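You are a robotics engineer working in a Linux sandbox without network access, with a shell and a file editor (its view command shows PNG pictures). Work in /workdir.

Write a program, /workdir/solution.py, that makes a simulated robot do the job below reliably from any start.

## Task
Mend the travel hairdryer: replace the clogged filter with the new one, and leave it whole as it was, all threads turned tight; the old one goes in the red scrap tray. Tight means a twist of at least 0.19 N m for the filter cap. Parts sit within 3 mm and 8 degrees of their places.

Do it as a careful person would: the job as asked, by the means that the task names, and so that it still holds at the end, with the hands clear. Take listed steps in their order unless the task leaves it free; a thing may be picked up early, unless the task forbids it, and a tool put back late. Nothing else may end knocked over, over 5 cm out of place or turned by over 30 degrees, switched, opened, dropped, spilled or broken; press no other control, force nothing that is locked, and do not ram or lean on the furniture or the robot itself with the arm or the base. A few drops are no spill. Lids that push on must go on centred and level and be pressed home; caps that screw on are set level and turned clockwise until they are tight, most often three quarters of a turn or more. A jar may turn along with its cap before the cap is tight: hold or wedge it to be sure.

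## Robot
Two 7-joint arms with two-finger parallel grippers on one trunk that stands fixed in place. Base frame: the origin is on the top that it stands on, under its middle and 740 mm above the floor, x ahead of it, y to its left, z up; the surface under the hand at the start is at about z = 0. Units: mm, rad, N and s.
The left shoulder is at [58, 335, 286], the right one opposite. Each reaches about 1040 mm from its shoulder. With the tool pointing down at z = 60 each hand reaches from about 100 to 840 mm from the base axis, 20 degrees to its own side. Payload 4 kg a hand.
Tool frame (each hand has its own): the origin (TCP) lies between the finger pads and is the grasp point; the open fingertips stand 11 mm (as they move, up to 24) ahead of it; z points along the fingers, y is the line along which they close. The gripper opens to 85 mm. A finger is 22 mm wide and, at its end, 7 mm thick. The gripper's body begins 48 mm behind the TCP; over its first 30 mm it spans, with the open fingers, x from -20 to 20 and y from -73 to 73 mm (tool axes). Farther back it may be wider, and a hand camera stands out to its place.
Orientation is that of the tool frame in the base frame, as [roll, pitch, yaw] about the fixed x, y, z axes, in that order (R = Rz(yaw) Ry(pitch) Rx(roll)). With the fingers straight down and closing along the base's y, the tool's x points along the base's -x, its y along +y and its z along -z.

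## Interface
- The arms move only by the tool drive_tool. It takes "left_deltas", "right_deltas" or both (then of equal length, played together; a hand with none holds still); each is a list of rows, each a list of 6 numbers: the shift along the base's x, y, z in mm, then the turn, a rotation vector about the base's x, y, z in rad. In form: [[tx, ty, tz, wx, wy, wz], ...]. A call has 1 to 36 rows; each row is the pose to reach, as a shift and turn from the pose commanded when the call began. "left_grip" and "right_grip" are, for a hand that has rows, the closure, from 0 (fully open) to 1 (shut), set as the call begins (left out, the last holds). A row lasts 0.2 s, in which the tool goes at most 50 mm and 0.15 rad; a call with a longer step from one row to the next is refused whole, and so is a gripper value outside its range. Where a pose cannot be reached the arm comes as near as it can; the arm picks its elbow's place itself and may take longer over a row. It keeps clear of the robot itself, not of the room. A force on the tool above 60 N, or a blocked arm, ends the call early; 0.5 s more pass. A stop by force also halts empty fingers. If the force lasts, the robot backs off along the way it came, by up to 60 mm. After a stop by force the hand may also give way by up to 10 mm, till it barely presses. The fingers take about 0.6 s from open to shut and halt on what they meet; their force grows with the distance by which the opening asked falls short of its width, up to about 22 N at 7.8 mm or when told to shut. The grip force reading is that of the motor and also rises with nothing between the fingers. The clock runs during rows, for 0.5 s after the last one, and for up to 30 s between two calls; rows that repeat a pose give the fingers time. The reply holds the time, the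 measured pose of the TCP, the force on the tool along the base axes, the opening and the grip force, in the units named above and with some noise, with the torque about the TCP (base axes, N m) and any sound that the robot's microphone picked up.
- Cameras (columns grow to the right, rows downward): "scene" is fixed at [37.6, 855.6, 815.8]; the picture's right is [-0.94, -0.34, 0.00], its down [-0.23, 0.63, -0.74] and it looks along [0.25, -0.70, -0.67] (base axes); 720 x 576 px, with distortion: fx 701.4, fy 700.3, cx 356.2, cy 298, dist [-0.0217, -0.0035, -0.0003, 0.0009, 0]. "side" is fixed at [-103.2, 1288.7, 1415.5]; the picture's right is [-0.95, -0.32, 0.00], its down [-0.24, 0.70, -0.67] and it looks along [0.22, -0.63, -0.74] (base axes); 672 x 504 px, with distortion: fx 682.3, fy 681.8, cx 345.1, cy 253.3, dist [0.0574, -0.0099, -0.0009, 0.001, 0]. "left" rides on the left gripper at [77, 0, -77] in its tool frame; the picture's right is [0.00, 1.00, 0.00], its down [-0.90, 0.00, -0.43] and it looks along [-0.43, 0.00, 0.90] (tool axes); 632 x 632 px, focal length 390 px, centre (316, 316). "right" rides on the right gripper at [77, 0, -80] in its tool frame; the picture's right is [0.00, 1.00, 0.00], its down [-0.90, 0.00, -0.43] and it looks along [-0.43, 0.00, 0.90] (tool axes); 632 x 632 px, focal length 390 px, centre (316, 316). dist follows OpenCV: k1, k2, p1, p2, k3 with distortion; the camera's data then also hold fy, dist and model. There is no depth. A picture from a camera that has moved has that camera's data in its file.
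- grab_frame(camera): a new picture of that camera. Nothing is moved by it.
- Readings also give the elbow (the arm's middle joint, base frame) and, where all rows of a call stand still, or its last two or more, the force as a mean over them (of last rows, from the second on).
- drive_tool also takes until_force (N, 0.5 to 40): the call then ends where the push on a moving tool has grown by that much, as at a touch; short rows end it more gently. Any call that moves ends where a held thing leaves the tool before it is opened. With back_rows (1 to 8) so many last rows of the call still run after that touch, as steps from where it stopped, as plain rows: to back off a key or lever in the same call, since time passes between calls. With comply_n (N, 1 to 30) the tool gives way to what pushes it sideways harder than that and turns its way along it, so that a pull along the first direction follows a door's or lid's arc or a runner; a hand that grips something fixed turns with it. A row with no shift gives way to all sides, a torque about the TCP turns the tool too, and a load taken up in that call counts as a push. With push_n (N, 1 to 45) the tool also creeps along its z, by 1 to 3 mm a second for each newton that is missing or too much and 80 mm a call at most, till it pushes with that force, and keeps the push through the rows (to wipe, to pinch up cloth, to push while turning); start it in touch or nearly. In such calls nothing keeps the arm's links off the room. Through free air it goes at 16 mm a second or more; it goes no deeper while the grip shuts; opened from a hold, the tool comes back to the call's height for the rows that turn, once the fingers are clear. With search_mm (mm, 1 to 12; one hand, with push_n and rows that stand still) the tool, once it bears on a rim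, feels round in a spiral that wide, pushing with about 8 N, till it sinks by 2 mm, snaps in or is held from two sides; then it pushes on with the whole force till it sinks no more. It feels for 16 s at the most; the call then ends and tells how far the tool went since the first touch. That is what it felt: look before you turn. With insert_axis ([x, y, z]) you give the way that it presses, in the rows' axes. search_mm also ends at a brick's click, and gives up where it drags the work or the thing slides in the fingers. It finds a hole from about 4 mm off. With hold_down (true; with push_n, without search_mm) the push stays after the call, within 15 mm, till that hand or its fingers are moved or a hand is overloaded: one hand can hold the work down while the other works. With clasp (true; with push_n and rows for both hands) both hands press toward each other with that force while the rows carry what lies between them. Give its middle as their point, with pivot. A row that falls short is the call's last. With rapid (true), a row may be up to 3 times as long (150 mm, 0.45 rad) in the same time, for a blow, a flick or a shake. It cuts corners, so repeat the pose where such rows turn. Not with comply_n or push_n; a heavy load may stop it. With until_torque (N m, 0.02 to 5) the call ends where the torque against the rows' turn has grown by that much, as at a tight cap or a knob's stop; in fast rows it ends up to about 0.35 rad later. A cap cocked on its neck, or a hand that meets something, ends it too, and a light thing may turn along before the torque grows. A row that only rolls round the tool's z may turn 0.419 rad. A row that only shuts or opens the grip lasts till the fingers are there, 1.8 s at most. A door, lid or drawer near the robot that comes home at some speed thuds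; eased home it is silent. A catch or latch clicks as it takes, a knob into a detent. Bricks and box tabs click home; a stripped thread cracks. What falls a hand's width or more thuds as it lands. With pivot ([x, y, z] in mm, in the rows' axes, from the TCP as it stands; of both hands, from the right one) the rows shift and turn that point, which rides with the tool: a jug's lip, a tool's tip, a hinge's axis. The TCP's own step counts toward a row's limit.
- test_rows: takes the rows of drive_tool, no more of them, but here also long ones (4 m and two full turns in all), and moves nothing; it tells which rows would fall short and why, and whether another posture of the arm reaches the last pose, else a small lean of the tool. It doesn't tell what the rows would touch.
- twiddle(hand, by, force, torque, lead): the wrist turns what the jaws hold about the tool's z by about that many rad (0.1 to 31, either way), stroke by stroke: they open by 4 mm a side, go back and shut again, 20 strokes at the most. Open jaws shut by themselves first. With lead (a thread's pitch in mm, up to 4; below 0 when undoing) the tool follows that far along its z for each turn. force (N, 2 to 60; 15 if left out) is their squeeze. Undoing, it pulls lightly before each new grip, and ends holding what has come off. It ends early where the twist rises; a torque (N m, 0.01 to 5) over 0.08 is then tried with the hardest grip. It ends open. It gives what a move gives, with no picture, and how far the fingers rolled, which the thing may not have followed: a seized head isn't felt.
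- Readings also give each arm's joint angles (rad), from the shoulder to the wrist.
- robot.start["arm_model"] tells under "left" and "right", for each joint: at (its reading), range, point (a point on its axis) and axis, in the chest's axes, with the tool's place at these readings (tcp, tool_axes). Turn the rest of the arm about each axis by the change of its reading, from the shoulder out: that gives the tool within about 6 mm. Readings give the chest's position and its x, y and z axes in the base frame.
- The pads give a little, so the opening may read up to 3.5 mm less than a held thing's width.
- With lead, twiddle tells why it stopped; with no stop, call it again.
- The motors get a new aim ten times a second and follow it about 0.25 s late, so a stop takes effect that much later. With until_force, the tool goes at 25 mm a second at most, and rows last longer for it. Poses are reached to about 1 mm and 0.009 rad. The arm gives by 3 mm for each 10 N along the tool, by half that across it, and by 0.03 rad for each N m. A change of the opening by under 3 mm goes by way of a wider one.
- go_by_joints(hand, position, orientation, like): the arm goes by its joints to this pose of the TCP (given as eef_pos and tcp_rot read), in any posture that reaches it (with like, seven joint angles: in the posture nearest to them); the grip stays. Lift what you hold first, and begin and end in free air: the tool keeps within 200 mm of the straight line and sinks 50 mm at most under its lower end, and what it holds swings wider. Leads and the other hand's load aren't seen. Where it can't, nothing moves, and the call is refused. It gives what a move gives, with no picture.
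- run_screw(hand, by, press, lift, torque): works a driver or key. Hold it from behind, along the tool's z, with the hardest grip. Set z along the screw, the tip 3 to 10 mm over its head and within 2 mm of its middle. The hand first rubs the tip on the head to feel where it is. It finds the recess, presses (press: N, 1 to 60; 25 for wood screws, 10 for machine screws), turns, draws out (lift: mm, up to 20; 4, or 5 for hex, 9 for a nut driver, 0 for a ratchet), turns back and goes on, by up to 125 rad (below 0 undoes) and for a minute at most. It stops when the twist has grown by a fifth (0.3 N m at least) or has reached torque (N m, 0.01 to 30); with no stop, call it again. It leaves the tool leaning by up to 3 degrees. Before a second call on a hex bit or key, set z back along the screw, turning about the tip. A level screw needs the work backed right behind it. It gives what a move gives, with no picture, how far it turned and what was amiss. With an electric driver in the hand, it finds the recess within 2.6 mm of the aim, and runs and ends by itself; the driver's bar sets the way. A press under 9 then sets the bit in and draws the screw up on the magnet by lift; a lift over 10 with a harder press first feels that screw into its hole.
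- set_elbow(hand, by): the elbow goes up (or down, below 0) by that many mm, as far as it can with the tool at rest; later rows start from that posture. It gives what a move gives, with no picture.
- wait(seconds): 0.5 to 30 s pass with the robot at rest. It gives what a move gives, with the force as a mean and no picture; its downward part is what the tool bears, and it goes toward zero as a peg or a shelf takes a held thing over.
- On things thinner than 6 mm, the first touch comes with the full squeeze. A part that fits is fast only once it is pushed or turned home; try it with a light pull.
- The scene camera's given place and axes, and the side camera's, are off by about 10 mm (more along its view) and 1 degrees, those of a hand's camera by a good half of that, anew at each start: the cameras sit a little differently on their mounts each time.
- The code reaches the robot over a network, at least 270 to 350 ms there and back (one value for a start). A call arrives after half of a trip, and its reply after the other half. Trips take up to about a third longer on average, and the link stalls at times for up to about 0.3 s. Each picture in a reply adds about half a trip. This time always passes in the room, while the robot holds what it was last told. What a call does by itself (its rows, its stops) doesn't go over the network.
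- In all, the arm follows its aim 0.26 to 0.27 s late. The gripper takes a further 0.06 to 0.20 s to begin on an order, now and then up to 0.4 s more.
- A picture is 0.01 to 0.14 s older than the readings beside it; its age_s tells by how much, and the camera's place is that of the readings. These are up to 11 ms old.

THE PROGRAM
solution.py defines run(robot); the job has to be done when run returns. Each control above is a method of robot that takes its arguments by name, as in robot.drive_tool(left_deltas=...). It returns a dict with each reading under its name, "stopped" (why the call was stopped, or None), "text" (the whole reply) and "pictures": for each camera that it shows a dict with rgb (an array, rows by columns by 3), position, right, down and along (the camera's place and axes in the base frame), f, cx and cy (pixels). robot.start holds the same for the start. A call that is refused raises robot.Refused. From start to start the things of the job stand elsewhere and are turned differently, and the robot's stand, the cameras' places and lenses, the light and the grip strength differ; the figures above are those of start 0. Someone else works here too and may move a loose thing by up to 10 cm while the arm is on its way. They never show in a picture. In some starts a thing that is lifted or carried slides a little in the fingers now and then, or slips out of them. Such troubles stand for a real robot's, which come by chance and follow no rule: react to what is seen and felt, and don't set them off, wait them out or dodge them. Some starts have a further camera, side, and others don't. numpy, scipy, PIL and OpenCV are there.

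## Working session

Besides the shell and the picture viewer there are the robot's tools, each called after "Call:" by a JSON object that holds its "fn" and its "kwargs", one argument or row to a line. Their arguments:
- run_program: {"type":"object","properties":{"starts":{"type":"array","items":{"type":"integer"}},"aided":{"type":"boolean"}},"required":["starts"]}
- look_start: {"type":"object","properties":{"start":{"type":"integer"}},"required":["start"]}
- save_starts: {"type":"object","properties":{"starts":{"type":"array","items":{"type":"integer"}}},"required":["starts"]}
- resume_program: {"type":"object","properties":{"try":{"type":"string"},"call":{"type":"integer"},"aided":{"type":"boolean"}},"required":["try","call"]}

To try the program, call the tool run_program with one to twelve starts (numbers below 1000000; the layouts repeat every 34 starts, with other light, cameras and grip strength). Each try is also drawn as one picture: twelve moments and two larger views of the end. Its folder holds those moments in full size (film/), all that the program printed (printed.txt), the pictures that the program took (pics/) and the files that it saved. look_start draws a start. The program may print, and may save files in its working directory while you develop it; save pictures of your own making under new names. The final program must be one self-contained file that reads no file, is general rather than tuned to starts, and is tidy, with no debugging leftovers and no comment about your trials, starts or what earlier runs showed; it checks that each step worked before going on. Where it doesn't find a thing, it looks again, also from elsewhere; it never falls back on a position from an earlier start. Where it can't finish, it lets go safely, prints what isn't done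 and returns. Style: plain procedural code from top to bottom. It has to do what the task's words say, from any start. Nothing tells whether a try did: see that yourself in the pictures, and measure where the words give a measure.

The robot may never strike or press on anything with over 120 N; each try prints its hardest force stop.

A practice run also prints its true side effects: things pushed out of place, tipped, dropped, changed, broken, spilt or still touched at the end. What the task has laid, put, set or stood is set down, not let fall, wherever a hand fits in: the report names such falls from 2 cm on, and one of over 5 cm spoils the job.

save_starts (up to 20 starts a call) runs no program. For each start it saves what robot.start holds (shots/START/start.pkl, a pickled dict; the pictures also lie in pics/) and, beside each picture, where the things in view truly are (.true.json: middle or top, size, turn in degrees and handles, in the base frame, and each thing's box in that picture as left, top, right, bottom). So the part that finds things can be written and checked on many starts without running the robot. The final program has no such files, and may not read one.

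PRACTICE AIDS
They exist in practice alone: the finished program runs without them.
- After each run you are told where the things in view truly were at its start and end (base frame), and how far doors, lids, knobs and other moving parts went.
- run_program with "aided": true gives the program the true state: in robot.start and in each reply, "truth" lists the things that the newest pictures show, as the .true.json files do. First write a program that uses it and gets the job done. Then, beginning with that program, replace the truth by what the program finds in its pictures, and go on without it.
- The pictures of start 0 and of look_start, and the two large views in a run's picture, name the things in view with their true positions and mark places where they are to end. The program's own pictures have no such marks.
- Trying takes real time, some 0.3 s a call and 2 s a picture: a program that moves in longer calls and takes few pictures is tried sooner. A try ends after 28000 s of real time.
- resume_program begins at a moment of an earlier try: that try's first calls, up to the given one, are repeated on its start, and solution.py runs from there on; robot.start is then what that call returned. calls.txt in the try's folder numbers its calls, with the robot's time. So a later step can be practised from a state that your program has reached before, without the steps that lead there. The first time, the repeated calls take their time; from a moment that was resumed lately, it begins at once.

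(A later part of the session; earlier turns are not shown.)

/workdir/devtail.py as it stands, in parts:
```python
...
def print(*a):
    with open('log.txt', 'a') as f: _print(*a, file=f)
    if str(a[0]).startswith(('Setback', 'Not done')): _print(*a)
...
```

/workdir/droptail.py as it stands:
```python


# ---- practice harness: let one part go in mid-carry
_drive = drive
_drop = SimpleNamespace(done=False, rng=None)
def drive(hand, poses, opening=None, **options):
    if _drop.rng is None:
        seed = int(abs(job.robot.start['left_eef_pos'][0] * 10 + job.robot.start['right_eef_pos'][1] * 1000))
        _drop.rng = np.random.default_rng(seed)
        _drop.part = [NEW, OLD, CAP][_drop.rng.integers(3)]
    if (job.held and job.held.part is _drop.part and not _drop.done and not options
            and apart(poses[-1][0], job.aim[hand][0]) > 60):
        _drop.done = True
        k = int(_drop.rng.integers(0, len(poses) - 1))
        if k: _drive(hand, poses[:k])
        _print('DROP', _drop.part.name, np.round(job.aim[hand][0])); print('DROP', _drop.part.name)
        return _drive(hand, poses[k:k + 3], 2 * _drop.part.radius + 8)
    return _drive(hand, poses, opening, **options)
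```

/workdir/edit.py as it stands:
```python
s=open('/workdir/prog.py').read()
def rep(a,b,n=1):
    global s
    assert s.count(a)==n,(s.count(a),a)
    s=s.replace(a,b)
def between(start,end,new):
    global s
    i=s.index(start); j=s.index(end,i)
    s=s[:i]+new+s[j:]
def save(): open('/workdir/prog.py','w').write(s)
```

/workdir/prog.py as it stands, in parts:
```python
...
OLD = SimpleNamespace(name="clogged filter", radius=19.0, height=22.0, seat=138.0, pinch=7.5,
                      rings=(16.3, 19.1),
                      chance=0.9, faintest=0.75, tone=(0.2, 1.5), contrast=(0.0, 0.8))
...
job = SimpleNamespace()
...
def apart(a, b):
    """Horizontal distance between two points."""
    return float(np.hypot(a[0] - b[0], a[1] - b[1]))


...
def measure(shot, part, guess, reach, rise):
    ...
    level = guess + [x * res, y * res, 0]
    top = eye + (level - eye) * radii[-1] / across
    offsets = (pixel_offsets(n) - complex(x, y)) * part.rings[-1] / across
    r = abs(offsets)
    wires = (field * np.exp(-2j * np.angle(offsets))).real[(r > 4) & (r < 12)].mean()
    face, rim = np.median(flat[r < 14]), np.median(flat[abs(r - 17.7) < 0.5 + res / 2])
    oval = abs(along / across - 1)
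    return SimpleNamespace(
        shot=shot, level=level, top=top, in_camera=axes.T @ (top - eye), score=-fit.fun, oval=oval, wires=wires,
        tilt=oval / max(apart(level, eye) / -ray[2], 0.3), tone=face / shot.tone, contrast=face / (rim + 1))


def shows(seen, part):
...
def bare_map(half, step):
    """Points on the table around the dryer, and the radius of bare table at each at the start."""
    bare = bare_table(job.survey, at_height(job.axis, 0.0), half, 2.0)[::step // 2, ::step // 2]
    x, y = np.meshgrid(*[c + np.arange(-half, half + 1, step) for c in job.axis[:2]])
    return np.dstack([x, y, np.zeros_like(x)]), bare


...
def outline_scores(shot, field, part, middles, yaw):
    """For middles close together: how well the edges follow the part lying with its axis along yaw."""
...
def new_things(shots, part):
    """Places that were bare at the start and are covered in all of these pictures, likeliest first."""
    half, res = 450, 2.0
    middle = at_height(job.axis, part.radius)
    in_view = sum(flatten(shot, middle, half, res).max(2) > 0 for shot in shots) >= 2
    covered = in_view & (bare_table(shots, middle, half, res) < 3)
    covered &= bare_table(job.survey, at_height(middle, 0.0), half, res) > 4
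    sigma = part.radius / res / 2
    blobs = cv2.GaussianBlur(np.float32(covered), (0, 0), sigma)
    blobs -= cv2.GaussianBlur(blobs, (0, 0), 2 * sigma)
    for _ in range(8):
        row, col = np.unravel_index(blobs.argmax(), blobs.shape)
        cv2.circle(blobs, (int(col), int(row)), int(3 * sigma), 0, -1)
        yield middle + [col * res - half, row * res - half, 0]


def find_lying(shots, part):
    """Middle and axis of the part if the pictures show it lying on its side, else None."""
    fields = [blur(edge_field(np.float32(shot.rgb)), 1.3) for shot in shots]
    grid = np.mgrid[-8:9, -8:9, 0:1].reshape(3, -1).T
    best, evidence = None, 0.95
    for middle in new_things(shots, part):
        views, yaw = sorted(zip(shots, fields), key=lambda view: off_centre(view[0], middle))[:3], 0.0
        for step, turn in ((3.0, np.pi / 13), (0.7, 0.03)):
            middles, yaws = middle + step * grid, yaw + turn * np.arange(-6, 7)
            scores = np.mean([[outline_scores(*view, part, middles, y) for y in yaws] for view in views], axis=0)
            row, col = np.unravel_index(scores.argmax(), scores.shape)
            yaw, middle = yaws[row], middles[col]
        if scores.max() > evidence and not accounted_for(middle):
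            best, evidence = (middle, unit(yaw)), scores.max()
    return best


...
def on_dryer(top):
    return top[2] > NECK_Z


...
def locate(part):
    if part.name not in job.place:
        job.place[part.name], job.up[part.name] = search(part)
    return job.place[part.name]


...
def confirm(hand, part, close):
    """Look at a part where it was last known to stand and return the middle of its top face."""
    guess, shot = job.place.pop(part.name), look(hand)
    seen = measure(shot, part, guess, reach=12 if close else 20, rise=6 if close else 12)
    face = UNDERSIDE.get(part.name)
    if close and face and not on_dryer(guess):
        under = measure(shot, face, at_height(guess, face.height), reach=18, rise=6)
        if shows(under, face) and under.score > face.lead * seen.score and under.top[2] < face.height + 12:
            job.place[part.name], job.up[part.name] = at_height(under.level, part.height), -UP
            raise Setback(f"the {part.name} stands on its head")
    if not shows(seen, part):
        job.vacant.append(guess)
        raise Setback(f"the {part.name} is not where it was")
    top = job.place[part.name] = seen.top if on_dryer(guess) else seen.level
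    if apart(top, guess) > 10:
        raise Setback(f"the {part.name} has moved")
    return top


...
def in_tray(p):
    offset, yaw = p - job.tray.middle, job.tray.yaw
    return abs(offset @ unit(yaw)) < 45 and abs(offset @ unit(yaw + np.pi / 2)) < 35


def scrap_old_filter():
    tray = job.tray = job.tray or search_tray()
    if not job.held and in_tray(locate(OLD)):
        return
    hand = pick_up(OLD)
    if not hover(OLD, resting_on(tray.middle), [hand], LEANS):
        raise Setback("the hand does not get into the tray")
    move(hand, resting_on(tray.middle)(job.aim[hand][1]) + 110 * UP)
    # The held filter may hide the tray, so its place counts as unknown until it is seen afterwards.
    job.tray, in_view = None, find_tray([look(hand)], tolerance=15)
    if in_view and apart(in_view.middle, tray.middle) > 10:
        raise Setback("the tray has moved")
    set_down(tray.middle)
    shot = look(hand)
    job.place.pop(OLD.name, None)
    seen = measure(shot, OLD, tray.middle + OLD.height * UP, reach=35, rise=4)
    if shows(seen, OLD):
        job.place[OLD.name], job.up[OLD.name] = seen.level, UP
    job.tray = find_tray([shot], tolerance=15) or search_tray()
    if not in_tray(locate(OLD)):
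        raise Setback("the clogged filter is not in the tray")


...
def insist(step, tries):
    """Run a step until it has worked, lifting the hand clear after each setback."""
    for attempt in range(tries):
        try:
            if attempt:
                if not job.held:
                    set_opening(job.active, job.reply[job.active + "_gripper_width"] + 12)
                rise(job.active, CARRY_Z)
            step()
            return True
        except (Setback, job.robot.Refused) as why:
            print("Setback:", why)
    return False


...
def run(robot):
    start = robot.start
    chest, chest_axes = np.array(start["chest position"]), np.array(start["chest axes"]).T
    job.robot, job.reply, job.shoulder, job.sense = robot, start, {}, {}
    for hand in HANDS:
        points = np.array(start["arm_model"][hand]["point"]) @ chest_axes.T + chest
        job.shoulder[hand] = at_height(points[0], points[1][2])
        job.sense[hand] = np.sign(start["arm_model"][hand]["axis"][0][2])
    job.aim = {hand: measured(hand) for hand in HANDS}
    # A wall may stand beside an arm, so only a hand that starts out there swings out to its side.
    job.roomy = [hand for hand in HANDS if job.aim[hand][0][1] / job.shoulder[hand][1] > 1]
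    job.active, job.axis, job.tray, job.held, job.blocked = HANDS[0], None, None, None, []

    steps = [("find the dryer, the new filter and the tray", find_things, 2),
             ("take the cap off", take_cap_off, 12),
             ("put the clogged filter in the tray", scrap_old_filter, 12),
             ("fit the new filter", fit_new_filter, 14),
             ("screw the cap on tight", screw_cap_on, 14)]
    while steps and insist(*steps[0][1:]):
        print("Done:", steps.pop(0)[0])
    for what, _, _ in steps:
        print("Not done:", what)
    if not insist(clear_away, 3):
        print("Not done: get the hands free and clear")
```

```bash
cd /workdir && python3 - <<'E'
import glob,re,numpy as np
def vec(s): return np.array([float(x) for x in s.replace(',',' ').split()])
D=[]
for f in glob.glob('runs/02[34]_*/log.txt')+glob.glob('runs/01[5-9]_*/log.txt'):
    L=open(f).read().split('\n')
    for i,l in enumerate(L):
        m=re.match(r'    ([a-z ]+): level\[([^\]]*)\] top\[([^\]]*)\] score ([\d.-]+)',l)
        if m and 'look<confirm' in L[i-1]:
            lv,tp=vec(m.group(2)),vec(m.group(3))
            if lv[2]<100 and not any('not where' in x for x in L[i+1:i+3]): D.append((round(tp[2]-lv[2],1),m.group(1),f[5:-8],float(m.group(4))))
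D.sort(); print(len(D),D[:4],D[-8:])
E
```

```text
210 [(np.float64(-9.3), 'cap', '018_start6', 0.71), (np.float64(-8.4), 'cap', '018_start6', 0.71), (np.float64(-7.7), 'cap', '018_start6', 0.61), (np.float64(-7.4), 'cap', '018_start6', 0.63)] [(np.float64(4.0), 'new filter', '018_start18', 1.72), (np.float64(4.0), 'new filter', '023_start117', 1.7), (np.float64(4.6), 'new filter', '017_start43', 1.65), (np.float64(4.6), 'new filter', '023_start110', 1.6), (np.float64(5.1), 'new filter', '023_start7', 1.62), (np.float64(5.2), 'new filter', '023_start132', 1.52), (np.float64(6.9), 'clogged filter', '018_start33', 1.86), (np.float64(7.4), 'clogged filter', '018_start33', 1.88)]
```

```bash
cd /workdir && python3 - <<'E'
from edit import *
rep("    top = job.place[part.name] = seen.top if on_dryer(guess) else seen.level\n",
    "    top = job.place[part.name] = seen.top if seen.top[2] > part.height + 12 else seen.level\n")
rep('''    if not job.held and in_tray(locate(OLD)):
        return
''','''    # A filter that has fallen onto the tray is stood in its middle, unless the hand cannot get at it.
    if job.attempt > 5 and not job.held and in_tray(locate(OLD)):
        return
''')
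rep('''    for attempt in range(tries):
        try:
            if attempt:
''','''    for attempt in range(tries):
        job.attempt = attempt
        try:
            if attempt:
''')
rep('''        shot=shot, level=level, top=top, in_camera=axes.T @ (top - eye), score=-fit.fun, oval=oval, wires=wires,
        tilt=oval / max(apart(level, eye) / -ray[2], 0.3), tone=face / shot.tone, contrast=face / (rim + 1))
''','''        shot=shot, level=level, top=top, in_camera=axes.T @ (top - eye), score=-fit.fun,
        oval=oval, tilt=oval / max(apart(level, eye) / -ray[2], 0.3),
        wires=wires, tone=face / shot.tone, contrast=face / (rim + 1))
''')
rep('''            scores = np.mean([[outline_scores(*view, part, middles, y) for y in yaws] for view in views], axis=0)
''','''            scores = np.mean([[outline_scores(*view, part, middles, y) for y in yaws] for view in views], 0)
''')
save()
E
cat prog.py devtail.py droptail.py > solution.py
```

```text
(no output)
```

Call:
{"fn": "run_program", "kwargs": {
  "starts": [302,303,304],
  "aided": true
}}

```text
start 302: the program ran to its end; ended at 359 s after 128 calls; force stops 0; side effects: filter worn was dropped, not set down; picture: runs/026_start302/film.png
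truly, at the start (base frame, mm): new filter middle [96.0, 631.0, 11.0], turned -45.0 degrees; filter cap middle [153.0, 553.0, 151.0], turned 0.0 degrees; clogged filter middle [153.0, 553.0, 149.0], turned 0.0 degrees; scrap tray top [237.0, 428.0, 4.0], turned -104.0 degrees; hairbrush leaflet middle [531.0, -17.0, 133.0], turned -90.0 degrees; travel dryer middle [218.0, 553.0, 77.0], turned 0.0 degrees; short pin row middle [215.0, 53.0, 14.0], turned -90.0 degrees; long pin row middle [215.0, 8.0, 14.0], turned -86.0 degrees; long pin row middle [215.0, 98.0, 14.0], turned -94.0 degrees; short pin row middle [215.0, 143.0, 14.0], turned -86.0 degrees; long pin row middle [215.0, 188.0, 14.0], turned -90.0 degrees; brush grip middle [213.0, -85.0, 9.0], turned -85.0 degrees; long pin row middle [215.0, 233.0, 14.0], turned -94.0 degrees; brush body middle [132.0, 53.0, 7.0], turned -90.0 degrees; long pin row middle [132.0, 213.0, 14.0], turned -94.0 degrees; peg block middle [207.0, -192.0, 10.0], turned -90.0 degrees
truly, at the end (base frame, mm): new filter middle [154.0, 553.0, 149.0], turned -88.0 degrees; filter cap middle [153.0, 553.0, 151.0], turned -148.0 degrees; clogged filter middle [232.0, 450.0, 23.0], turned 62.0 degrees; scrap tray top [237.0, 428.0, 4.0], turned -104.0 degrees; travel dryer middle [218.0, 553.0, 77.0], turned 1.0 degrees; red scrap tray middle [237.0, 428.0, 13.0], turned -104.0 degrees; dryer leaflet middle [449.0, 424.0, 133.0], turned -91.0 degrees; peg block middle [207.0, -192.0, 10.0], turned -90.0 degrees; long pin row middle [215.0, 233.0, 14.0], turned -94.0 degrees; long pin row middle [132.0, 213.0, 14.0], turned -94.0 degrees
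DROP clogged filter [237. 447. 220.]
Setback: the clogged filter has left the fingers
Setback: no hand gets at the clogged filter
Setback: no hand gets at the clogged filter
Setback: no hand gets at the clogged filter
Setback: no hand gets at the clogged filter
Setback: no hand gets at the clogged filter

start 303: the program ran to its end; ended at 374 s after 140 calls; force stops 0; side effects: none; picture: runs/026_start303/film.png
truly, at the start (base frame, mm): new filter middle [308.0, 142.0, 11.0], turned 123.0 degrees; filter cap middle [203.0, 303.0, 151.0], turned 0.0 degrees; clogged filter middle [203.0, 303.0, 149.0], turned 0.0 degrees; scrap tray top [198.0, 172.0, 4.0], turned -103.0 degrees; dryer leaflet middle [581.0, 183.0, 133.0], turned -90.0 degrees; long pin row middle [265.0, -17.0, 14.0], turned -94.0 degrees; long pin row middle [265.0, -62.0, 14.0], turned -90.0 degrees; travel dryer middle [268.0, 303.0, 77.0], turned 0.0 degrees; short pin row middle [265.0, -107.0, 14.0], turned -86.0 degrees; long pin row middle [182.0, -37.0, 14.0], turned -94.0 degrees; red scrap tray middle [198.0, 172.0, 13.0], turned -103.0 degrees; long pin row middle [265.0, -152.0, 14.0], turned -94.0 degrees; short pin row middle [265.0, -197.0, 14.0], turned -90.0 degrees; brush body middle [182.0, -197.0, 7.0], turned -90.0 degrees
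truly, at the end (base frame, mm): new filter middle [203.0, 303.0, 149.0], turned 75.0 degrees; filter cap middle [203.0, 303.0, 151.0], turned -120.0 degrees; clogged filter middle [198.0, 170.0, 15.0], turned -162.0 degrees; scrap tray top [198.0, 173.0, 4.0], turned -102.0 degrees; travel dryer middle [268.0, 303.0, 77.0], turned 0.0 degrees; red scrap tray middle [198.0, 173.0, 13.0], turned -102.0 degrees; long pin row middle [265.0, -17.0, 14.0], turned -94.0 degrees; dryer leaflet middle [581.0, 183.0, 133.0], turned -90.0 degrees; long pin row middle [182.0, -37.0, 14.0], turned -94.0 degrees
DROP clogged filter [211. 210. 220.]
Setback: the clogged filter has left the fingers

start 304: the program ran to its end; ended at 373 s after 149 calls; force stops 0; side effects: none; picture: runs/026_start304/film.png
truly, at the start (base frame, mm): new filter middle [385.0, 156.0, 11.0], turned 175.0 degrees; filter cap middle [203.0, 303.0, 151.0], turned 0.0 degrees; clogged filter middle [203.0, 303.0, 149.0], turned 0.0 degrees; scrap tray top [163.0, 158.0, 4.0], turned -78.0 degrees; dryer leaflet middle [577.0, 187.0, 133.0], turned -90.0 degrees; long pin row middle [265.0, -17.0, 14.0], turned -94.0 degrees; travel dryer middle [268.0, 303.0, 77.0], turned 0.0 degrees; long pin row middle [265.0, -62.0, 14.0], turned -90.0 degrees; short pin row middle [265.0, -107.0, 14.0], turned -86.0 degrees; long pin row middle [182.0, -37.0, 14.0], turned -94.0 degrees; long pin row middle [265.0, -152.0, 14.0], turned -94.0 degrees; hairbrush leaflet middle [581.0, -267.0, 133.0], turned -90.0 degrees
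truly, at the end (base frame, mm): new filter middle [204.0, 304.0, 149.0], turned 114.0 degrees; filter cap middle [204.0, 304.0, 151.0], turned -130.0 degrees; clogged filter middle [164.0, 158.0, 15.0], turned 90.0 degrees; scrap tray top [163.0, 158.0, 4.0], turned -78.0 degrees; travel dryer middle [269.0, 303.0, 77.0], turned 0.0 degrees; red scrap tray middle [163.0, 158.0, 13.0], turned -78.0 degrees; long pin row middle [265.0, -17.0, 14.0], turned -94.0 degrees; dryer leaflet middle [577.0, 187.0, 133.0], turned -90.0 degrees; long pin row middle [182.0, -37.0, 14.0], turned -94.0 degrees
DROP clogged filter [202. 230. 220.]
Setback: the clogged filter has left the fingers
```

```bash
cd /workdir && python3 - <<'E'
from edit import *
rep('"""Points on the table around the dryer, and the radius of bare table at each at the start."""',
    '"""Points on the table around the dryer, and the radius of bare table at each in the survey."""')
rep('"""Places that were bare at the start and are covered in all of these pictures, likeliest first."""',
    '"""Places that were bare in the survey and are covered in all of these pictures, likeliest first."""')
rep("# A wall may stand beside an arm, so only a hand that starts out there swings out to its side.",
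    "# A wall may stand beside an arm, so only a hand that is already out there swings out to its side.")
save()
E
python3 - <<'E'
import ast,re
s=open('/workdir/prog.py').read(); t=ast.parse(s)
names=[n.name for n in t.body if isinstance(n,(ast.FunctionDef,ast.ClassDef))]+[x.id for n in t.body if isinstance(n,ast.Assign) for tg in n.targets for x in ast.walk(tg) if isinstance(x,ast.Name)]
print([n for n in names if len(re.findall(r'\b'+n+r'\b',s))<2])
for f in t.body:
    if isinstance(f,ast.FunctionDef):
        st={x.id for x in ast.walk(f) if isinstance(x,ast.Name) and isinstance(x.ctx,ast.Store)}|{a.arg for a in f.args.args}
        ld={x.id for x in ast.walk(f) if isinstance(x,ast.Name) and isinstance(x.ctx,ast.Load)}
        if st-ld-{'_'}: print(f.name,st-ld)
print(max(map(len,s.split('\n'))))
E
grep -n 'print(\|open(\|truth' prog.py; cp prog.py solution.py
```

```text
['run']
110
114:def footprint(shot, z):
223:    middle, half, res = footprint(shot, z)
256:        middle, half, res = footprint(shot, 0.0)
1074:            print("Setback:", why)
1104:        print("Done:", steps.pop(0)[0])
1106:        print("Not done:", what)
1108:        print("Not done: get the hands free and clear")
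```

Call:
{"fn": "run_program", "kwargs": {
  "starts": [1001,1004,1009,1012,1013,1016,1019,1021,1025,1027,1030,1031]
}}

```text
start 1001: the program ran to its end; ended at 402 s after 154 calls; force stops 0; side effects: none; picture: runs/027_start1001/film.png
truly, at the start (base frame, mm): new filter middle [275.0, 433.0, 11.0], turned -16.0 degrees; filter cap middle [153.0, 553.0, 151.0], turned 0.0 degrees; clogged filter middle [153.0, 553.0, 149.0], turned 0.0 degrees; scrap tray top [31.0, 498.0, 4.0], turned 79.0 degrees; hairbrush leaflet middle [531.0, -17.0, 133.0], turned -90.0 degrees; short pin row middle [215.0, 53.0, 14.0], turned -90.0 degrees; long pin row middle [215.0, 8.0, 14.0], turned -86.0 degrees; long pin row middle [215.0, 98.0, 14.0], turned -94.0 degrees; travel dryer middle [218.0, 553.0, 77.0], turned 0.0 degrees; short pin row middle [215.0, 143.0, 14.0], turned -86.0 degrees; long pin row middle [215.0, 188.0, 14.0], turned -90.0 degrees; brush grip middle [213.0, -85.0, 9.0], turned -85.0 degrees; long pin row middle [215.0, 233.0, 14.0], turned -94.0 degrees; brush body middle [132.0, 53.0, 7.0], turned -90.0 degrees; long pin row middle [132.0, 213.0, 14.0], turned -94.0 degrees; red scrap tray middle [31.0, 498.0, 13.0], turned 79.0 degrees
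truly, at the end (base frame, mm): new filter middle [154.0, 553.0, 149.0], turned 10.0 degrees; filter cap middle [154.0, 552.0, 151.0], turned -149.0 degrees; clogged filter middle [26.0, 498.0, 15.0], turned -86.0 degrees; scrap tray top [31.0, 498.0, 4.0], turned 79.0 degrees; travel dryer middle [219.0, 554.0, 77.0], turned 1.0 degrees; red scrap tray middle [31.0, 498.0, 13.0], turned 79.0 degrees; dryer leaflet middle [494.0, 439.0, 133.0], turned -89.0 degrees; peg block middle [207.0, -192.0, 10.0], turned -90.0 degrees; long pin row middle [215.0, 233.0, 14.0], turned -94.0 degrees; long pin row middle [132.0, 213.0, 14.0], turned -94.0 degrees
Done: find the dryer, the new filter and the tray
Done: take the cap off
Done: put the clogged filter in the tray
Setback: the new filter is not where it was
Setback: the new filter has to be taken again from straight above
Done: fit the new filter
Done: screw the cap on tight

start 1004: the program ran to its end; ended at 330 s after 131 calls; force stops 0; side effects: none; picture: runs/027_start1004/film.png
truly, at the start (base frame, mm): new filter middle [349.0, 202.0, 11.0], turned -151.0 degrees; filter cap middle [203.0, 303.0, 151.0], turned 0.0 degrees; clogged filter middle [203.0, 303.0, 149.0], turned 0.0 degrees; scrap tray top [217.0, 187.0, 4.0], turned 180.0 degrees; dryer leaflet middle [582.0, 171.0, 133.0], turned -90.0 degrees; travel dryer middle [268.0, 303.0, 77.0], turned 0.0 degrees; long pin row middle [265.0, -17.0, 14.0], turned -94.0 degrees; long pin row middle [265.0, -62.0, 14.0], turned -90.0 degrees; short pin row middle [265.0, -107.0, 14.0], turned -86.0 degrees; red scrap tray middle [217.0, 187.0, 13.0], turned 180.0 degrees; long pin row middle [182.0, -37.0, 14.0],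 turned -94.0 degrees; long pin row middle [265.0, -152.0, 14.0], turned -94.0 degrees
truly, at the end (base frame, mm): new filter middle [205.0, 303.0, 149.0], turned -153.0 degrees; filter cap middle [204.0, 302.0, 151.0], turned -1.0 degrees; clogged filter middle [218.0, 184.0, 15.0], turned -104.0 degrees; scrap tray top [217.0, 187.0, 4.0], turned 180.0 degrees; travel dryer middle [269.0, 303.0, 77.0], turned 1.0 degrees; red scrap tray middle [217.0, 187.0, 13.0], turned 180.0 degrees; long pin row middle [265.0, -17.0, 14.0], turned -94.0 degrees; long pin row middle [182.0, -37.0, 14.0], turned -94.0 degrees; dryer leaflet middle [582.0, 171.0, 133.0], turned -90.0 degrees
Done: find the dryer, the new filter and the tray
Done: take the cap off
Done: put the clogged filter in the tray
Done: fit the new filter
Done: screw the cap on tight

start 1009: the program ran to its end; ended at 318 s after 126 calls; force stops 0; side effects: none; picture: runs/027_start1009/film.png
truly, at the start (base frame, mm): new filter middle [202.0, 625.0, 11.0], turned -72.0 degrees; filter cap middle [153.0, 553.0, 151.0], turned 0.0 degrees; clogged filter middle [153.0, 553.0, 149.0], turned 0.0 degrees; scrap tray top [181.0, 353.0, 4.0], turned 91.0 degrees; hairbrush leaflet middle [531.0, -17.0, 133.0], turned -90.0 degrees; travel dryer middle [218.0, 553.0, 77.0], turned 0.0 degrees; short pin row middle [215.0, 53.0, 14.0], turned -90.0 degrees; long pin row middle [215.0, 8.0, 14.0], turned -86.0 degrees; long pin row middle [215.0, 98.0, 14.0], turned -94.0 degrees; short pin row middle [215.0, 143.0, 14.0], turned -86.0 degrees; brush grip middle [213.0, -85.0, 9.0], turned -85.0 degrees; long pin row middle [215.0, 188.0, 14.0], turned -90.0 degrees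; brush body middle [132.0, 53.0, 7.0], turned -90.0 degrees; long pin row middle [215.0, 233.0, 14.0], turned -94.0 degrees; peg block middle [207.0, -192.0, 10.0], turned -90.0 degrees
truly, at the end (base frame, mm): new filter middle [153.0, 553.0, 149.0], turned -85.0 degrees; filter cap middle [153.0, 553.0, 151.0], turned 0.0 degrees; clogged filter middle [183.0, 354.0, 15.0], turned -69.0 degrees; scrap tray top [181.0, 353.0, 4.0], turned 91.0 degrees; travel dryer middle [218.0, 553.0, 77.0], turned 0.0 degrees; red scrap tray middle [181.0, 353.0, 13.0], turned 91.0 degrees; dryer leaflet middle [486.0, 423.0, 133.0], turned -92.0 degrees; peg block middle [207.0, -192.0, 10.0], turned -90.0 degrees; long pin row middle [215.0, 233.0, 14.0], turned -94.0 degrees; long pin row middle [132.0, 213.0, 14.0], turned -94.0 degrees
Done: find the dryer, the new filter and the tray
Done: take the cap off
Done: put the clogged filter in the tray
Done: fit the new filter
Done: screw the cap on tight

start 1012: the program ran to its end; ended at 359 s after 142 calls; force stops 0; side effects: none; picture: runs/027_start1012/film.png
truly, at the start (base frame, mm): new filter middle [153.0, 629.0, 11.0], turned 77.0 degrees; filter cap middle [153.0, 553.0, 151.0], turned 0.0 degrees; clogged filter middle [153.0, 553.0, 149.0], turned 0.0 degrees; scrap tray top [189.0, 419.0, 4.0], turned -71.0 degrees; hairbrush leaflet middle [531.0, -17.0, 133.0], turned -90.0 degrees; travel dryer middle [218.0, 553.0, 77.0], turned 0.0 degrees; short pin row middle [215.0, 53.0, 14.0], turned -90.0 degrees; long pin row middle [215.0, 98.0, 14.0], turned -94.0 degrees; long pin row middle [215.0, 8.0, 14.0], turned -86.0 degrees; short pin row middle [215.0, 143.0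, 14.0], turned -86.0 degrees; red scrap tray middle [189.0, 419.0, 13.0], turned -71.0 degrees; long pin row middle [215.0, 188.0, 14.0], turned -90.0 degrees
truly, at the end (base frame, mm): new filter middle [153.0, 552.0, 149.0], turned 9.0 degrees; filter cap middle [153.0, 553.0, 151.0], turned 75.0 degrees; clogged filter middle [191.0, 420.0, 15.0], turned -45.0 degrees; scrap tray top [189.0, 419.0, 4.0], turned -71.0 degrees; travel dryer middle [218.0, 553.0, 77.0], turned 1.0 degrees; red scrap tray middle [189.0, 419.0, 13.0], turned -71.0 degrees; dryer leaflet middle [462.0, 430.0, 133.0], turned -87.0 degrees; peg block middle [207.0, -192.0, 10.0], turned -90.0 degrees; long pin row middle [215.0, 233.0, 14.0], turned -94.0 degrees; long pin row middle [132.0, 213.0, 14.0], turned -94.0 degrees
Done: find the dryer, the new filter and the tray
Done: take the cap off
Done: put the clogged filter in the tray
Setback: the new filter has to be taken again from straight above
Done: fit the new filter
Done: screw the cap on tight

start 1013: the program ran to its end; ended at 401 s after 113 calls; force stops 0; side effects: none; picture: runs/027_start1013/film.png
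truly, at the start (base frame, mm): new filter middle [350.0, 178.0, 11.0], turned -22.0 degrees; filter cap middle [253.0, 303.0, 151.0], turned 0.0 degrees; clogged filter middle [253.0, 303.0, 149.0], turned 0.0 degrees; scrap tray top [240.0, 153.0, 4.0], turned -99.0 degrees; travel dryer middle [318.0, 303.0, 77.0], turned 0.0 degrees; dryer leaflet middle [601.0, 184.0, 133.0], turned -89.0 degrees; long pin row middle [315.0, -17.0, 14.0], turned -94.0 degrees; long pin row middle [315.0, -62.0, 14.0], turned -90.0 degrees; short pin row middle [315.0, -107.0, 14.0], turned -86.0 degrees; long pin row middle [315.0, -152.0, 14.0], turned -94.0 degrees; hairbrush leaflet middle [631.0, -267.0, 133.0], turned -90.0 degrees; long pin row middle [232.0, -37.0, 14.0], turned -94.0 degrees; short pin row middle [315.0, -197.0, 14.0], turned -90.0 degrees
truly, at the end (base frame, mm): new filter middle [253.0, 304.0, 149.0], turned -107.0 degrees; filter cap middle [253.0, 304.0, 151.0], turned -165.0 degrees; clogged filter middle [238.0, 154.0, 15.0], turned -78.0 degrees; scrap tray top [240.0, 153.0, 4.0], turned -99.0 degrees; travel dryer middle [318.0, 303.0, 77.0], turned 0.0 degrees; red scrap tray middle [240.0, 153.0, 13.0], turned -99.0 degrees; dryer leaflet middle [601.0, 184.0, 133.0], turned -89.0 degrees; long pin row middle [315.0, -17.0, 14.0], turned -94.0 degrees; long pin row middle [232.0, -37.0, 14.0], turned -94.0 degrees
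Done: find the dryer, the new filter and the tray
Done: take the cap off
Done: put the clogged filter in the tray
Done: fit the new filter
Done: screw the cap on tight

start 1016: the program ran to its end; ended at 350 s after 123 calls; force stops 0; side effects: none; picture: runs/027_start1016/film.png
truly, at the start (base frame, mm): new filter middle [96.0, 631.0, 11.0], turned -45.0 degrees; filter cap middle [153.0, 553.0, 151.0], turned 0.0 degrees; clogged filter middle [153.0, 553.0, 149.0], turned 0.0 degrees; scrap tray top [237.0, 428.0, 4.0], turned -104.0 degrees; hairbrush leaflet middle [531.0, -17.0, 133.0], turned -90.0 degrees; long pin row middle [215.0, 8.0, 14.0], turned -86.0 degrees; short pin row middle [215.0, 53.0, 14.0], turned -90.0 degrees; long pin row middle [215.0, 98.0, 14.0], turned -94.0 degrees; brush grip middle [213.0, -85.0, 9.0], turned -85.0 degrees; short pin row middle [215.0, 143.0, 14.0], turned -86.0 degrees; travel dryer middle [218.0, 553.0, 77.0], turned 0.0 degrees; long pin row middle [215.0, 188.0, 14.0], turned -90.0 degrees; brush body middle [132.0, 53.0, 7.0], turned -90.0 degrees; long pin row middle [215.0, 233.0, 14.0], turned -94.0 degrees; peg block middle [207.0, -192.0, 10.0], turned -90.0 degrees; long pin row middle [132.0, 213.0, 14.0], turned -94.0 degrees
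truly, at the end (base frame, mm): new filter middle [154.0, 553.0, 149.0], turned -93.0 degrees; filter cap middle [153.0, 554.0, 151.0], turned 32.0 degrees; clogged filter middle [238.0, 429.0, 15.0], turned 98.0 degrees; scrap tray top [237.0, 428.0, 4.0], turned -104.0 degrees; travel dryer middle [218.0, 553.0, 77.0], turned -1.0 degrees; red scrap tray middle [237.0, 428.0, 13.0], turned -104.0 degrees; dryer leaflet middle [449.0, 424.0, 133.0], turned -91.0 degrees; long pin row middle [215.0, 233.0, 14.0], turned -94.0 degrees; peg block middle [207.0, -192.0, 10.0], turned -90.0 degrees; long pin row middle [132.0, 213.0, 14.0], turned -94.0 degrees
Done: find the dryer, the new filter and the tray
Done: take the cap off
Done: put the clogged filter in the tray
Done: fit the new filter
Done: screw the cap on tight

start 1019: the program ran to its end; ended at 328 s after 120 calls; force stops 0; side effects: none; picture: runs/027_start1019/film.png
truly, at the start (base frame, mm): new filter middle [295.0, 201.0, 11.0], turned -176.0 degrees; filter cap middle [203.0, 303.0, 151.0], turned 0.0 degrees; clogged filter middle [203.0, 303.0, 149.0], turned 0.0 degrees; scrap tray top [158.0, 112.0, 4.0], turned 22.0 degrees; dryer leaflet middle [541.0, 187.0, 133.0], turned -94.0 degrees; long pin row middle [265.0, -17.0, 14.0], turned -94.0 degrees; travel dryer middle [268.0, 303.0, 77.0], turned 0.0 degrees; long pin row middle [265.0, -62.0, 14.0], turned -90.0 degrees; hairbrush leaflet middle [581.0, -267.0, 133.0], turned -90.0 degrees; short pin row middle [265.0, -107.0, 14.0], turned -86.0 degrees; long pin row middle [265.0, -152.0, 14.0], turned -94.0 degrees
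truly, at the end (base frame, mm): new filter middle [203.0, 303.0, 149.0], turned -81.0 degrees; filter cap middle [203.0, 303.0, 151.0], turned -132.0 degrees; clogged filter middle [163.0, 108.0, 15.0], turned 50.0 degrees; scrap tray top [158.0, 112.0, 4.0], turned 22.0 degrees; travel dryer middle [269.0, 303.0, 77.0], turned 0.0 degrees; red scrap tray middle [158.0, 112.0, 13.0], turned 22.0 degrees; dryer leaflet middle [541.0, 187.0, 133.0], turned -94.0 degrees; long pin row middle [265.0, -17.0, 14.0], turned -94.0 degrees; long pin row middle [182.0, -37.0, 14.0], turned -94.0 degrees
Done: find the dryer, the new filter and the tray
Done: take the cap off
Done: put the clogged filter in the tray
Done: fit the new filter
Done: screw the cap on tight

start 1021: the program ran to its end; ended at 364 s after 136 calls; force stops 0; side effects: none; picture: runs/027_start1021/film.png
truly, at the start (base frame, mm): new filter middle [165.0, 219.0, 11.0], turned 170.0 degrees; filter cap middle [203.0, 303.0, 151.0], turned 0.0 degrees; clogged filter middle [203.0, 303.0, 149.0], turned 0.0 degrees; scrap tray top [175.0, 101.0, 4.0], turned -87.0 degrees; dryer leaflet middle [508.0, 188.0, 133.0], turned -88.0 degrees; long pin row middle [265.0, -17.0, 14.0], turned -94.0 degrees; long pin row middle [265.0, -62.0, 14.0], turned -90.0 degrees; short pin row middle [265.0, -107.0, 14.0], turned -86.0 degrees; long pin row middle [265.0, -152.0, 14.0], turned -94.0 degrees; long pin row middle [182.0, -37.0, 14.0], turned -94.0 degrees; travel dryer middle [268.0, 303.0, 77.0], turned 0.0 degrees; red scrap tray middle [175.0, 101.0, 13.0], turned -87.0 degrees; short pin row middle [265.0, -197.0, 14.0], turned -90.0 degrees; brush body middle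 [182.0, -197.0, 7.0], turned -90.0 degrees; hairbrush leaflet middle [581.0, -267.0, 133.0], turned -90.0 degrees; long pin row middle [265.0, -242.0, 14.0], turned -86.0 degrees
truly, at the end (base frame, mm): new filter middle [205.0, 303.0, 149.0], turned 3.0 degrees; filter cap middle [204.0, 303.0, 151.0], turned -14.0 degrees; clogged filter middle [174.0, 99.0, 15.0], turned -42.0 degrees; scrap tray top [175.0, 101.0, 4.0], turned -87.0 degrees; travel dryer middle [269.0, 303.0, 77.0], turned 0.0 degrees; red scrap tray middle [175.0, 101.0, 13.0], turned -87.0 degrees; dryer leaflet middle [508.0, 188.0, 133.0], turned -88.0 degrees; long pin row middle [265.0, -17.0, 14.0], turned -94.0 degrees; long pin row middle [182.0, -37.0, 14.0], turned -94.0 degrees
Done: find the dryer, the new filter and the tray
Done: take the cap off
Done: put the clogged filter in the tray
Done: fit the new filter
Done: screw the cap on tight

start 1025: the program ran to its end; ended at 383 s after 153 calls; force stops 0; side effects: none; picture: runs/027_start1025/film.png
truly, at the start (base frame, mm): new filter middle [64.0, 586.0, 11.0], turned -123.0 degrees; filter cap middle [153.0, 553.0, 151.0], turned 0.0 degrees; clogged filter middle [153.0, 553.0, 149.0], turned 0.0 degrees; scrap tray top [204.0, 422.0, 4.0], turned -159.0 degrees; hairbrush leaflet middle [531.0, -17.0, 133.0], turned -90.0 degrees; short pin row middle [215.0, 53.0, 14.0], turned -90.0 degrees; long pin row middle [215.0, 8.0, 14.0], turned -86.0 degrees; long pin row middle [215.0, 98.0, 14.0], turned -94.0 degrees; travel dryer middle [218.0, 553.0, 77.0], turned 0.0 degrees; short pin row middle [215.0, 143.0, 14.0], turned -86.0 degrees; long pin row middle [215.0, 188.0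, 14.0], turned -90.0 degrees; brush grip middle [213.0, -85.0, 9.0], turned -85.0 degrees; long pin row middle [215.0, 233.0, 14.0], turned -94.0 degrees; brush body middle [132.0, 53.0, 7.0], turned -90.0 degrees; long pin row middle [132.0, 213.0, 14.0], turned -94.0 degrees; peg block middle [207.0, -192.0, 10.0], turned -90.0 degrees
truly, at the end (base frame, mm): new filter middle [155.0, 553.0, 149.0], turned 99.0 degrees; filter cap middle [154.0, 553.0, 151.0], turned 0.0 degrees; clogged filter middle [202.0, 424.0, 15.0], turned 71.0 degrees; scrap tray top [204.0, 422.0, 4.0], turned -159.0 degrees; travel dryer middle [219.0, 553.0, 77.0], turned 0.0 degrees; red scrap tray middle [204.0, 422.0, 13.0], turned -159.0 degrees; peg block middle [207.0, -192.0, 10.0], turned -90.0 degrees; long pin row middle [215.0, 233.0, 14.0], turned -94.0 degrees; long pin row middle [132.0, 213.0, 14.0], turned -94.0 degrees; dryer leaflet middle [531.0, 433.0, 133.0], turned -90.0 degrees
Done: find the dryer, the new filter and the tray
Done: take the cap off
Done: put the clogged filter in the tray
Setback: the new filter is not where it was
Setback: the new filter has to be taken again from straight above
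Done: fit the new filter
Done: screw the cap on tight

start 1027: the program ran to its end; ended at 331 s after 115 calls; force stops 0; side effects: none; picture: runs/027_start1027/film.png
truly, at the start (base frame, mm): new filter middle [334.0, 229.0, 11.0], turned -91.0 degrees; filter cap middle [203.0, 303.0, 151.0], turned 0.0 degrees; clogged filter middle [203.0, 303.0, 149.0], turned 0.0 degrees; scrap tray top [178.0, 127.0, 4.0], turned -79.0 degrees; travel dryer middle [268.0, 303.0, 77.0], turned 0.0 degrees; dryer leaflet middle [582.0, 189.0, 133.0], turned -90.0 degrees; long pin row middle [265.0, -17.0, 14.0], turned -94.0 degrees; hairbrush leaflet middle [581.0, -267.0, 133.0], turned -90.0 degrees; long pin row middle [265.0, -62.0, 14.0], turned -90.0 degrees; short pin row middle [265.0, -107.0, 14.0], turned -86.0 degrees
truly, at the end (base frame, mm): new filter middle [205.0, 304.0, 149.0], turned 29.0 degrees; filter cap middle [204.0, 304.0, 151.0], turned -132.0 degrees; clogged filter middle [177.0, 124.0, 15.0], turned -26.0 degrees; scrap tray top [178.0, 127.0, 4.0], turned -79.0 degrees; travel dryer middle [269.0, 303.0, 77.0], turned 0.0 degrees; red scrap tray middle [178.0, 127.0, 13.0], turned -79.0 degrees; long pin row middle [265.0, -17.0, 14.0], turned -94.0 degrees; dryer leaflet middle [582.0, 189.0, 133.0], turned -90.0 degrees; long pin row middle [182.0, -37.0, 14.0], turned -94.0 degrees
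Done: find the dryer, the new filter and the tray
Done: take the cap off
Done: put the clogged filter in the tray
Done: fit the new filter
Done: screw the cap on tight

start 1030: the program ran to its end; ended at 409 s after 161 calls; force stops 0; side effects: none; picture: runs/027_start1030/film.png
truly, at the start (base frame, mm): new filter middle [316.0, 215.0, 11.0], turned -120.0 degrees; filter cap middle [203.0, 303.0, 151.0], turned 0.0 degrees; clogged filter middle [203.0, 303.0, 149.0], turned 0.0 degrees; scrap tray top [178.0, 188.0, 4.0], turned -69.0 degrees; travel dryer middle [268.0, 303.0, 77.0], turned 0.0 degrees; dryer leaflet middle [573.0, 178.0, 133.0], turned -91.0 degrees; long pin row middle [265.0, -17.0, 14.0], turned -94.0 degrees; long pin row middle [265.0, -62.0, 14.0], turned -90.0 degrees; short pin row middle [265.0, -107.0, 14.0], turned -86.0 degrees; long pin row middle [182.0, -37.0, 14.0], turned -94.0 degrees; long pin row middle [265.0, -152.0, 14.0], turned -94.0 degrees; red scrap tray middle [178.0, 188.0, 13.0], turned -69.0 degrees
truly, at the end (base frame, mm): new filter middle [204.0, 303.0, 149.0], turned -13.0 degrees; filter cap middle [204.0, 302.0, 151.0], turned 48.0 degrees; clogged filter middle [179.0, 188.0, 15.0], turned -25.0 degrees; scrap tray top [178.0, 188.0, 4.0], turned -69.0 degrees; travel dryer middle [269.0, 303.0, 77.0], turned 1.0 degrees; red scrap tray middle [178.0, 188.0, 13.0], turned -69.0 degrees; long pin row middle [265.0, -17.0, 14.0], turned -94.0 degrees; dryer leaflet middle [573.0, 178.0, 133.0], turned -91.0 degrees; long pin row middle [182.0, -37.0, 14.0], turned -94.0 degrees
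Done: find the dryer, the new filter and the tray
Done: take the cap off
Done: put the clogged filter in the tray
Setback: the new filter is not where it was
Setback: the new filter has to be taken again from straight above
Done: fit the new filter
Done: screw the cap on tight

start 1031: the program ran to its end; ended at 312 s after 114 calls; force stops 0; side effects: none; picture: runs/027_start1031/film.png
truly, at the start (base frame, mm): new filter middle [271.0, 221.0, 11.0], turned 87.0 degrees; filter cap middle [203.0, 303.0, 151.0], turned 0.0 degrees; clogged filter middle [203.0, 303.0, 149.0], turned 0.0 degrees; scrap tray top [121.0, 165.0, 4.0], turned -10.0 degrees; dryer leaflet middle [557.0, 189.0, 133.0], turned -90.0 degrees; long pin row middle [265.0, -17.0, 14.0], turned -94.0 degrees; travel dryer middle [268.0, 303.0, 77.0], turned 0.0 degrees; long pin row middle [265.0, -62.0, 14.0], turned -90.0 degrees; short pin row middle [265.0, -107.0, 14.0], turned -86.0 degrees; long pin row middle [182.0, -37.0, 14.0], turned -94.0 degrees; long pin row middle [265.0, -152.0, 14.0], turned -94.0 degrees; short pin row middle [265.0, -197.0, 14.0], turned -90.0 degrees
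truly, at the end (base frame, mm): new filter middle [205.0, 303.0, 149.0], turned -164.0 degrees; filter cap middle [204.0, 303.0, 151.0], turned -2.0 degrees; clogged filter middle [120.0, 164.0, 15.0], turned 41.0 degrees; scrap tray top [121.0, 165.0, 4.0], turned -10.0 degrees; travel dryer middle [269.0, 304.0, 77.0], turned 1.0 degrees; red scrap tray middle [121.0, 165.0, 13.0], turned -10.0 degrees; dryer leaflet middle [557.0, 189.0, 133.0], turned -90.0 degrees; long pin row middle [265.0, -17.0, 14.0], turned -94.0 degrees; long pin row middle [182.0, -37.0, 14.0], turned -94.0 degrees
Done: find the dryer, the new filter and the tray
Done: take the cap off
Done: put the clogged filter in the tray
Done: fit the new filter
Done: screw the cap on tight
```

```bash
cd /workdir && for d in runs/027_*; do echo -n "${d#runs/027_}: "; grep -A1 twiddle $d/calls.txt | cut -c1-60 | tr '\n' '|' | cut -c1-330; echo; done; grep twiddle runs/027_start1013/calls.txt | cut -c1-400
```

```text
start1001: 29 124.3 s twiddle|30 126.2 s drive_tool|--|148 393.0 s twiddle|149 394.8 s drive_tool|

start1004: 29 121.4 s twiddle|30 123.3 s drive_tool|--|125 320.0 s twiddle|126 321.8 s drive_tool|

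start1009: 29 122.6 s twiddle|30 124.5 s drive_tool|--|120 309.8 s twiddle|121 311.6 s drive_tool|

start1012: 28 122.4 s twiddle|29 124.3 s drive_tool|--|136 351.1 s twiddle|137 352.9 s drive_tool|

start1013: 25 124.1 s twiddle|26 126.0 s drive_tool|--|106 327.6 s twiddle|107 391.3 s twiddle|108 393.2 s drive_tool|

start1016: 27 121.0 s twiddle|28 122.9 s drive_tool|--|116 319.5 s twiddle|117 341.8 s twiddle|118 343.7 s drive_tool|

start1019: 27 120.9 s twiddle|28 122.7 s drive_tool|--|114 318.8 s twiddle|115 320.7 s drive_tool|

start1021: 41 153.9 s twiddle|42 155.7 s drive_tool|--|130 355.0 s twiddle|131 357.0 s drive_tool|

start1025: 29 122.4 s twiddle|30 124.2 s drive_tool|--|147 375.5 s twiddle|148 377.4 s drive_tool|

start1027: 25 120.6 s twiddle|26 122.5 s drive_tool|--|109 321.3 s twiddle|110 323.2 s drive_tool|

start1030: 28 119.6 s twiddle|29 121.4 s drive_tool|--|154 378.6 s twiddle|155 400.2 s twiddle|156 402.3 s drive_tool|

start1031: 26 119.0 s twiddle|27 120.8 s drive_tool|--|108 302.1 s twiddle|109 304.2 s drive_tool|

25 124.1 s twiddle
106 327.6 s twiddle
107 391.3 s twiddle
```

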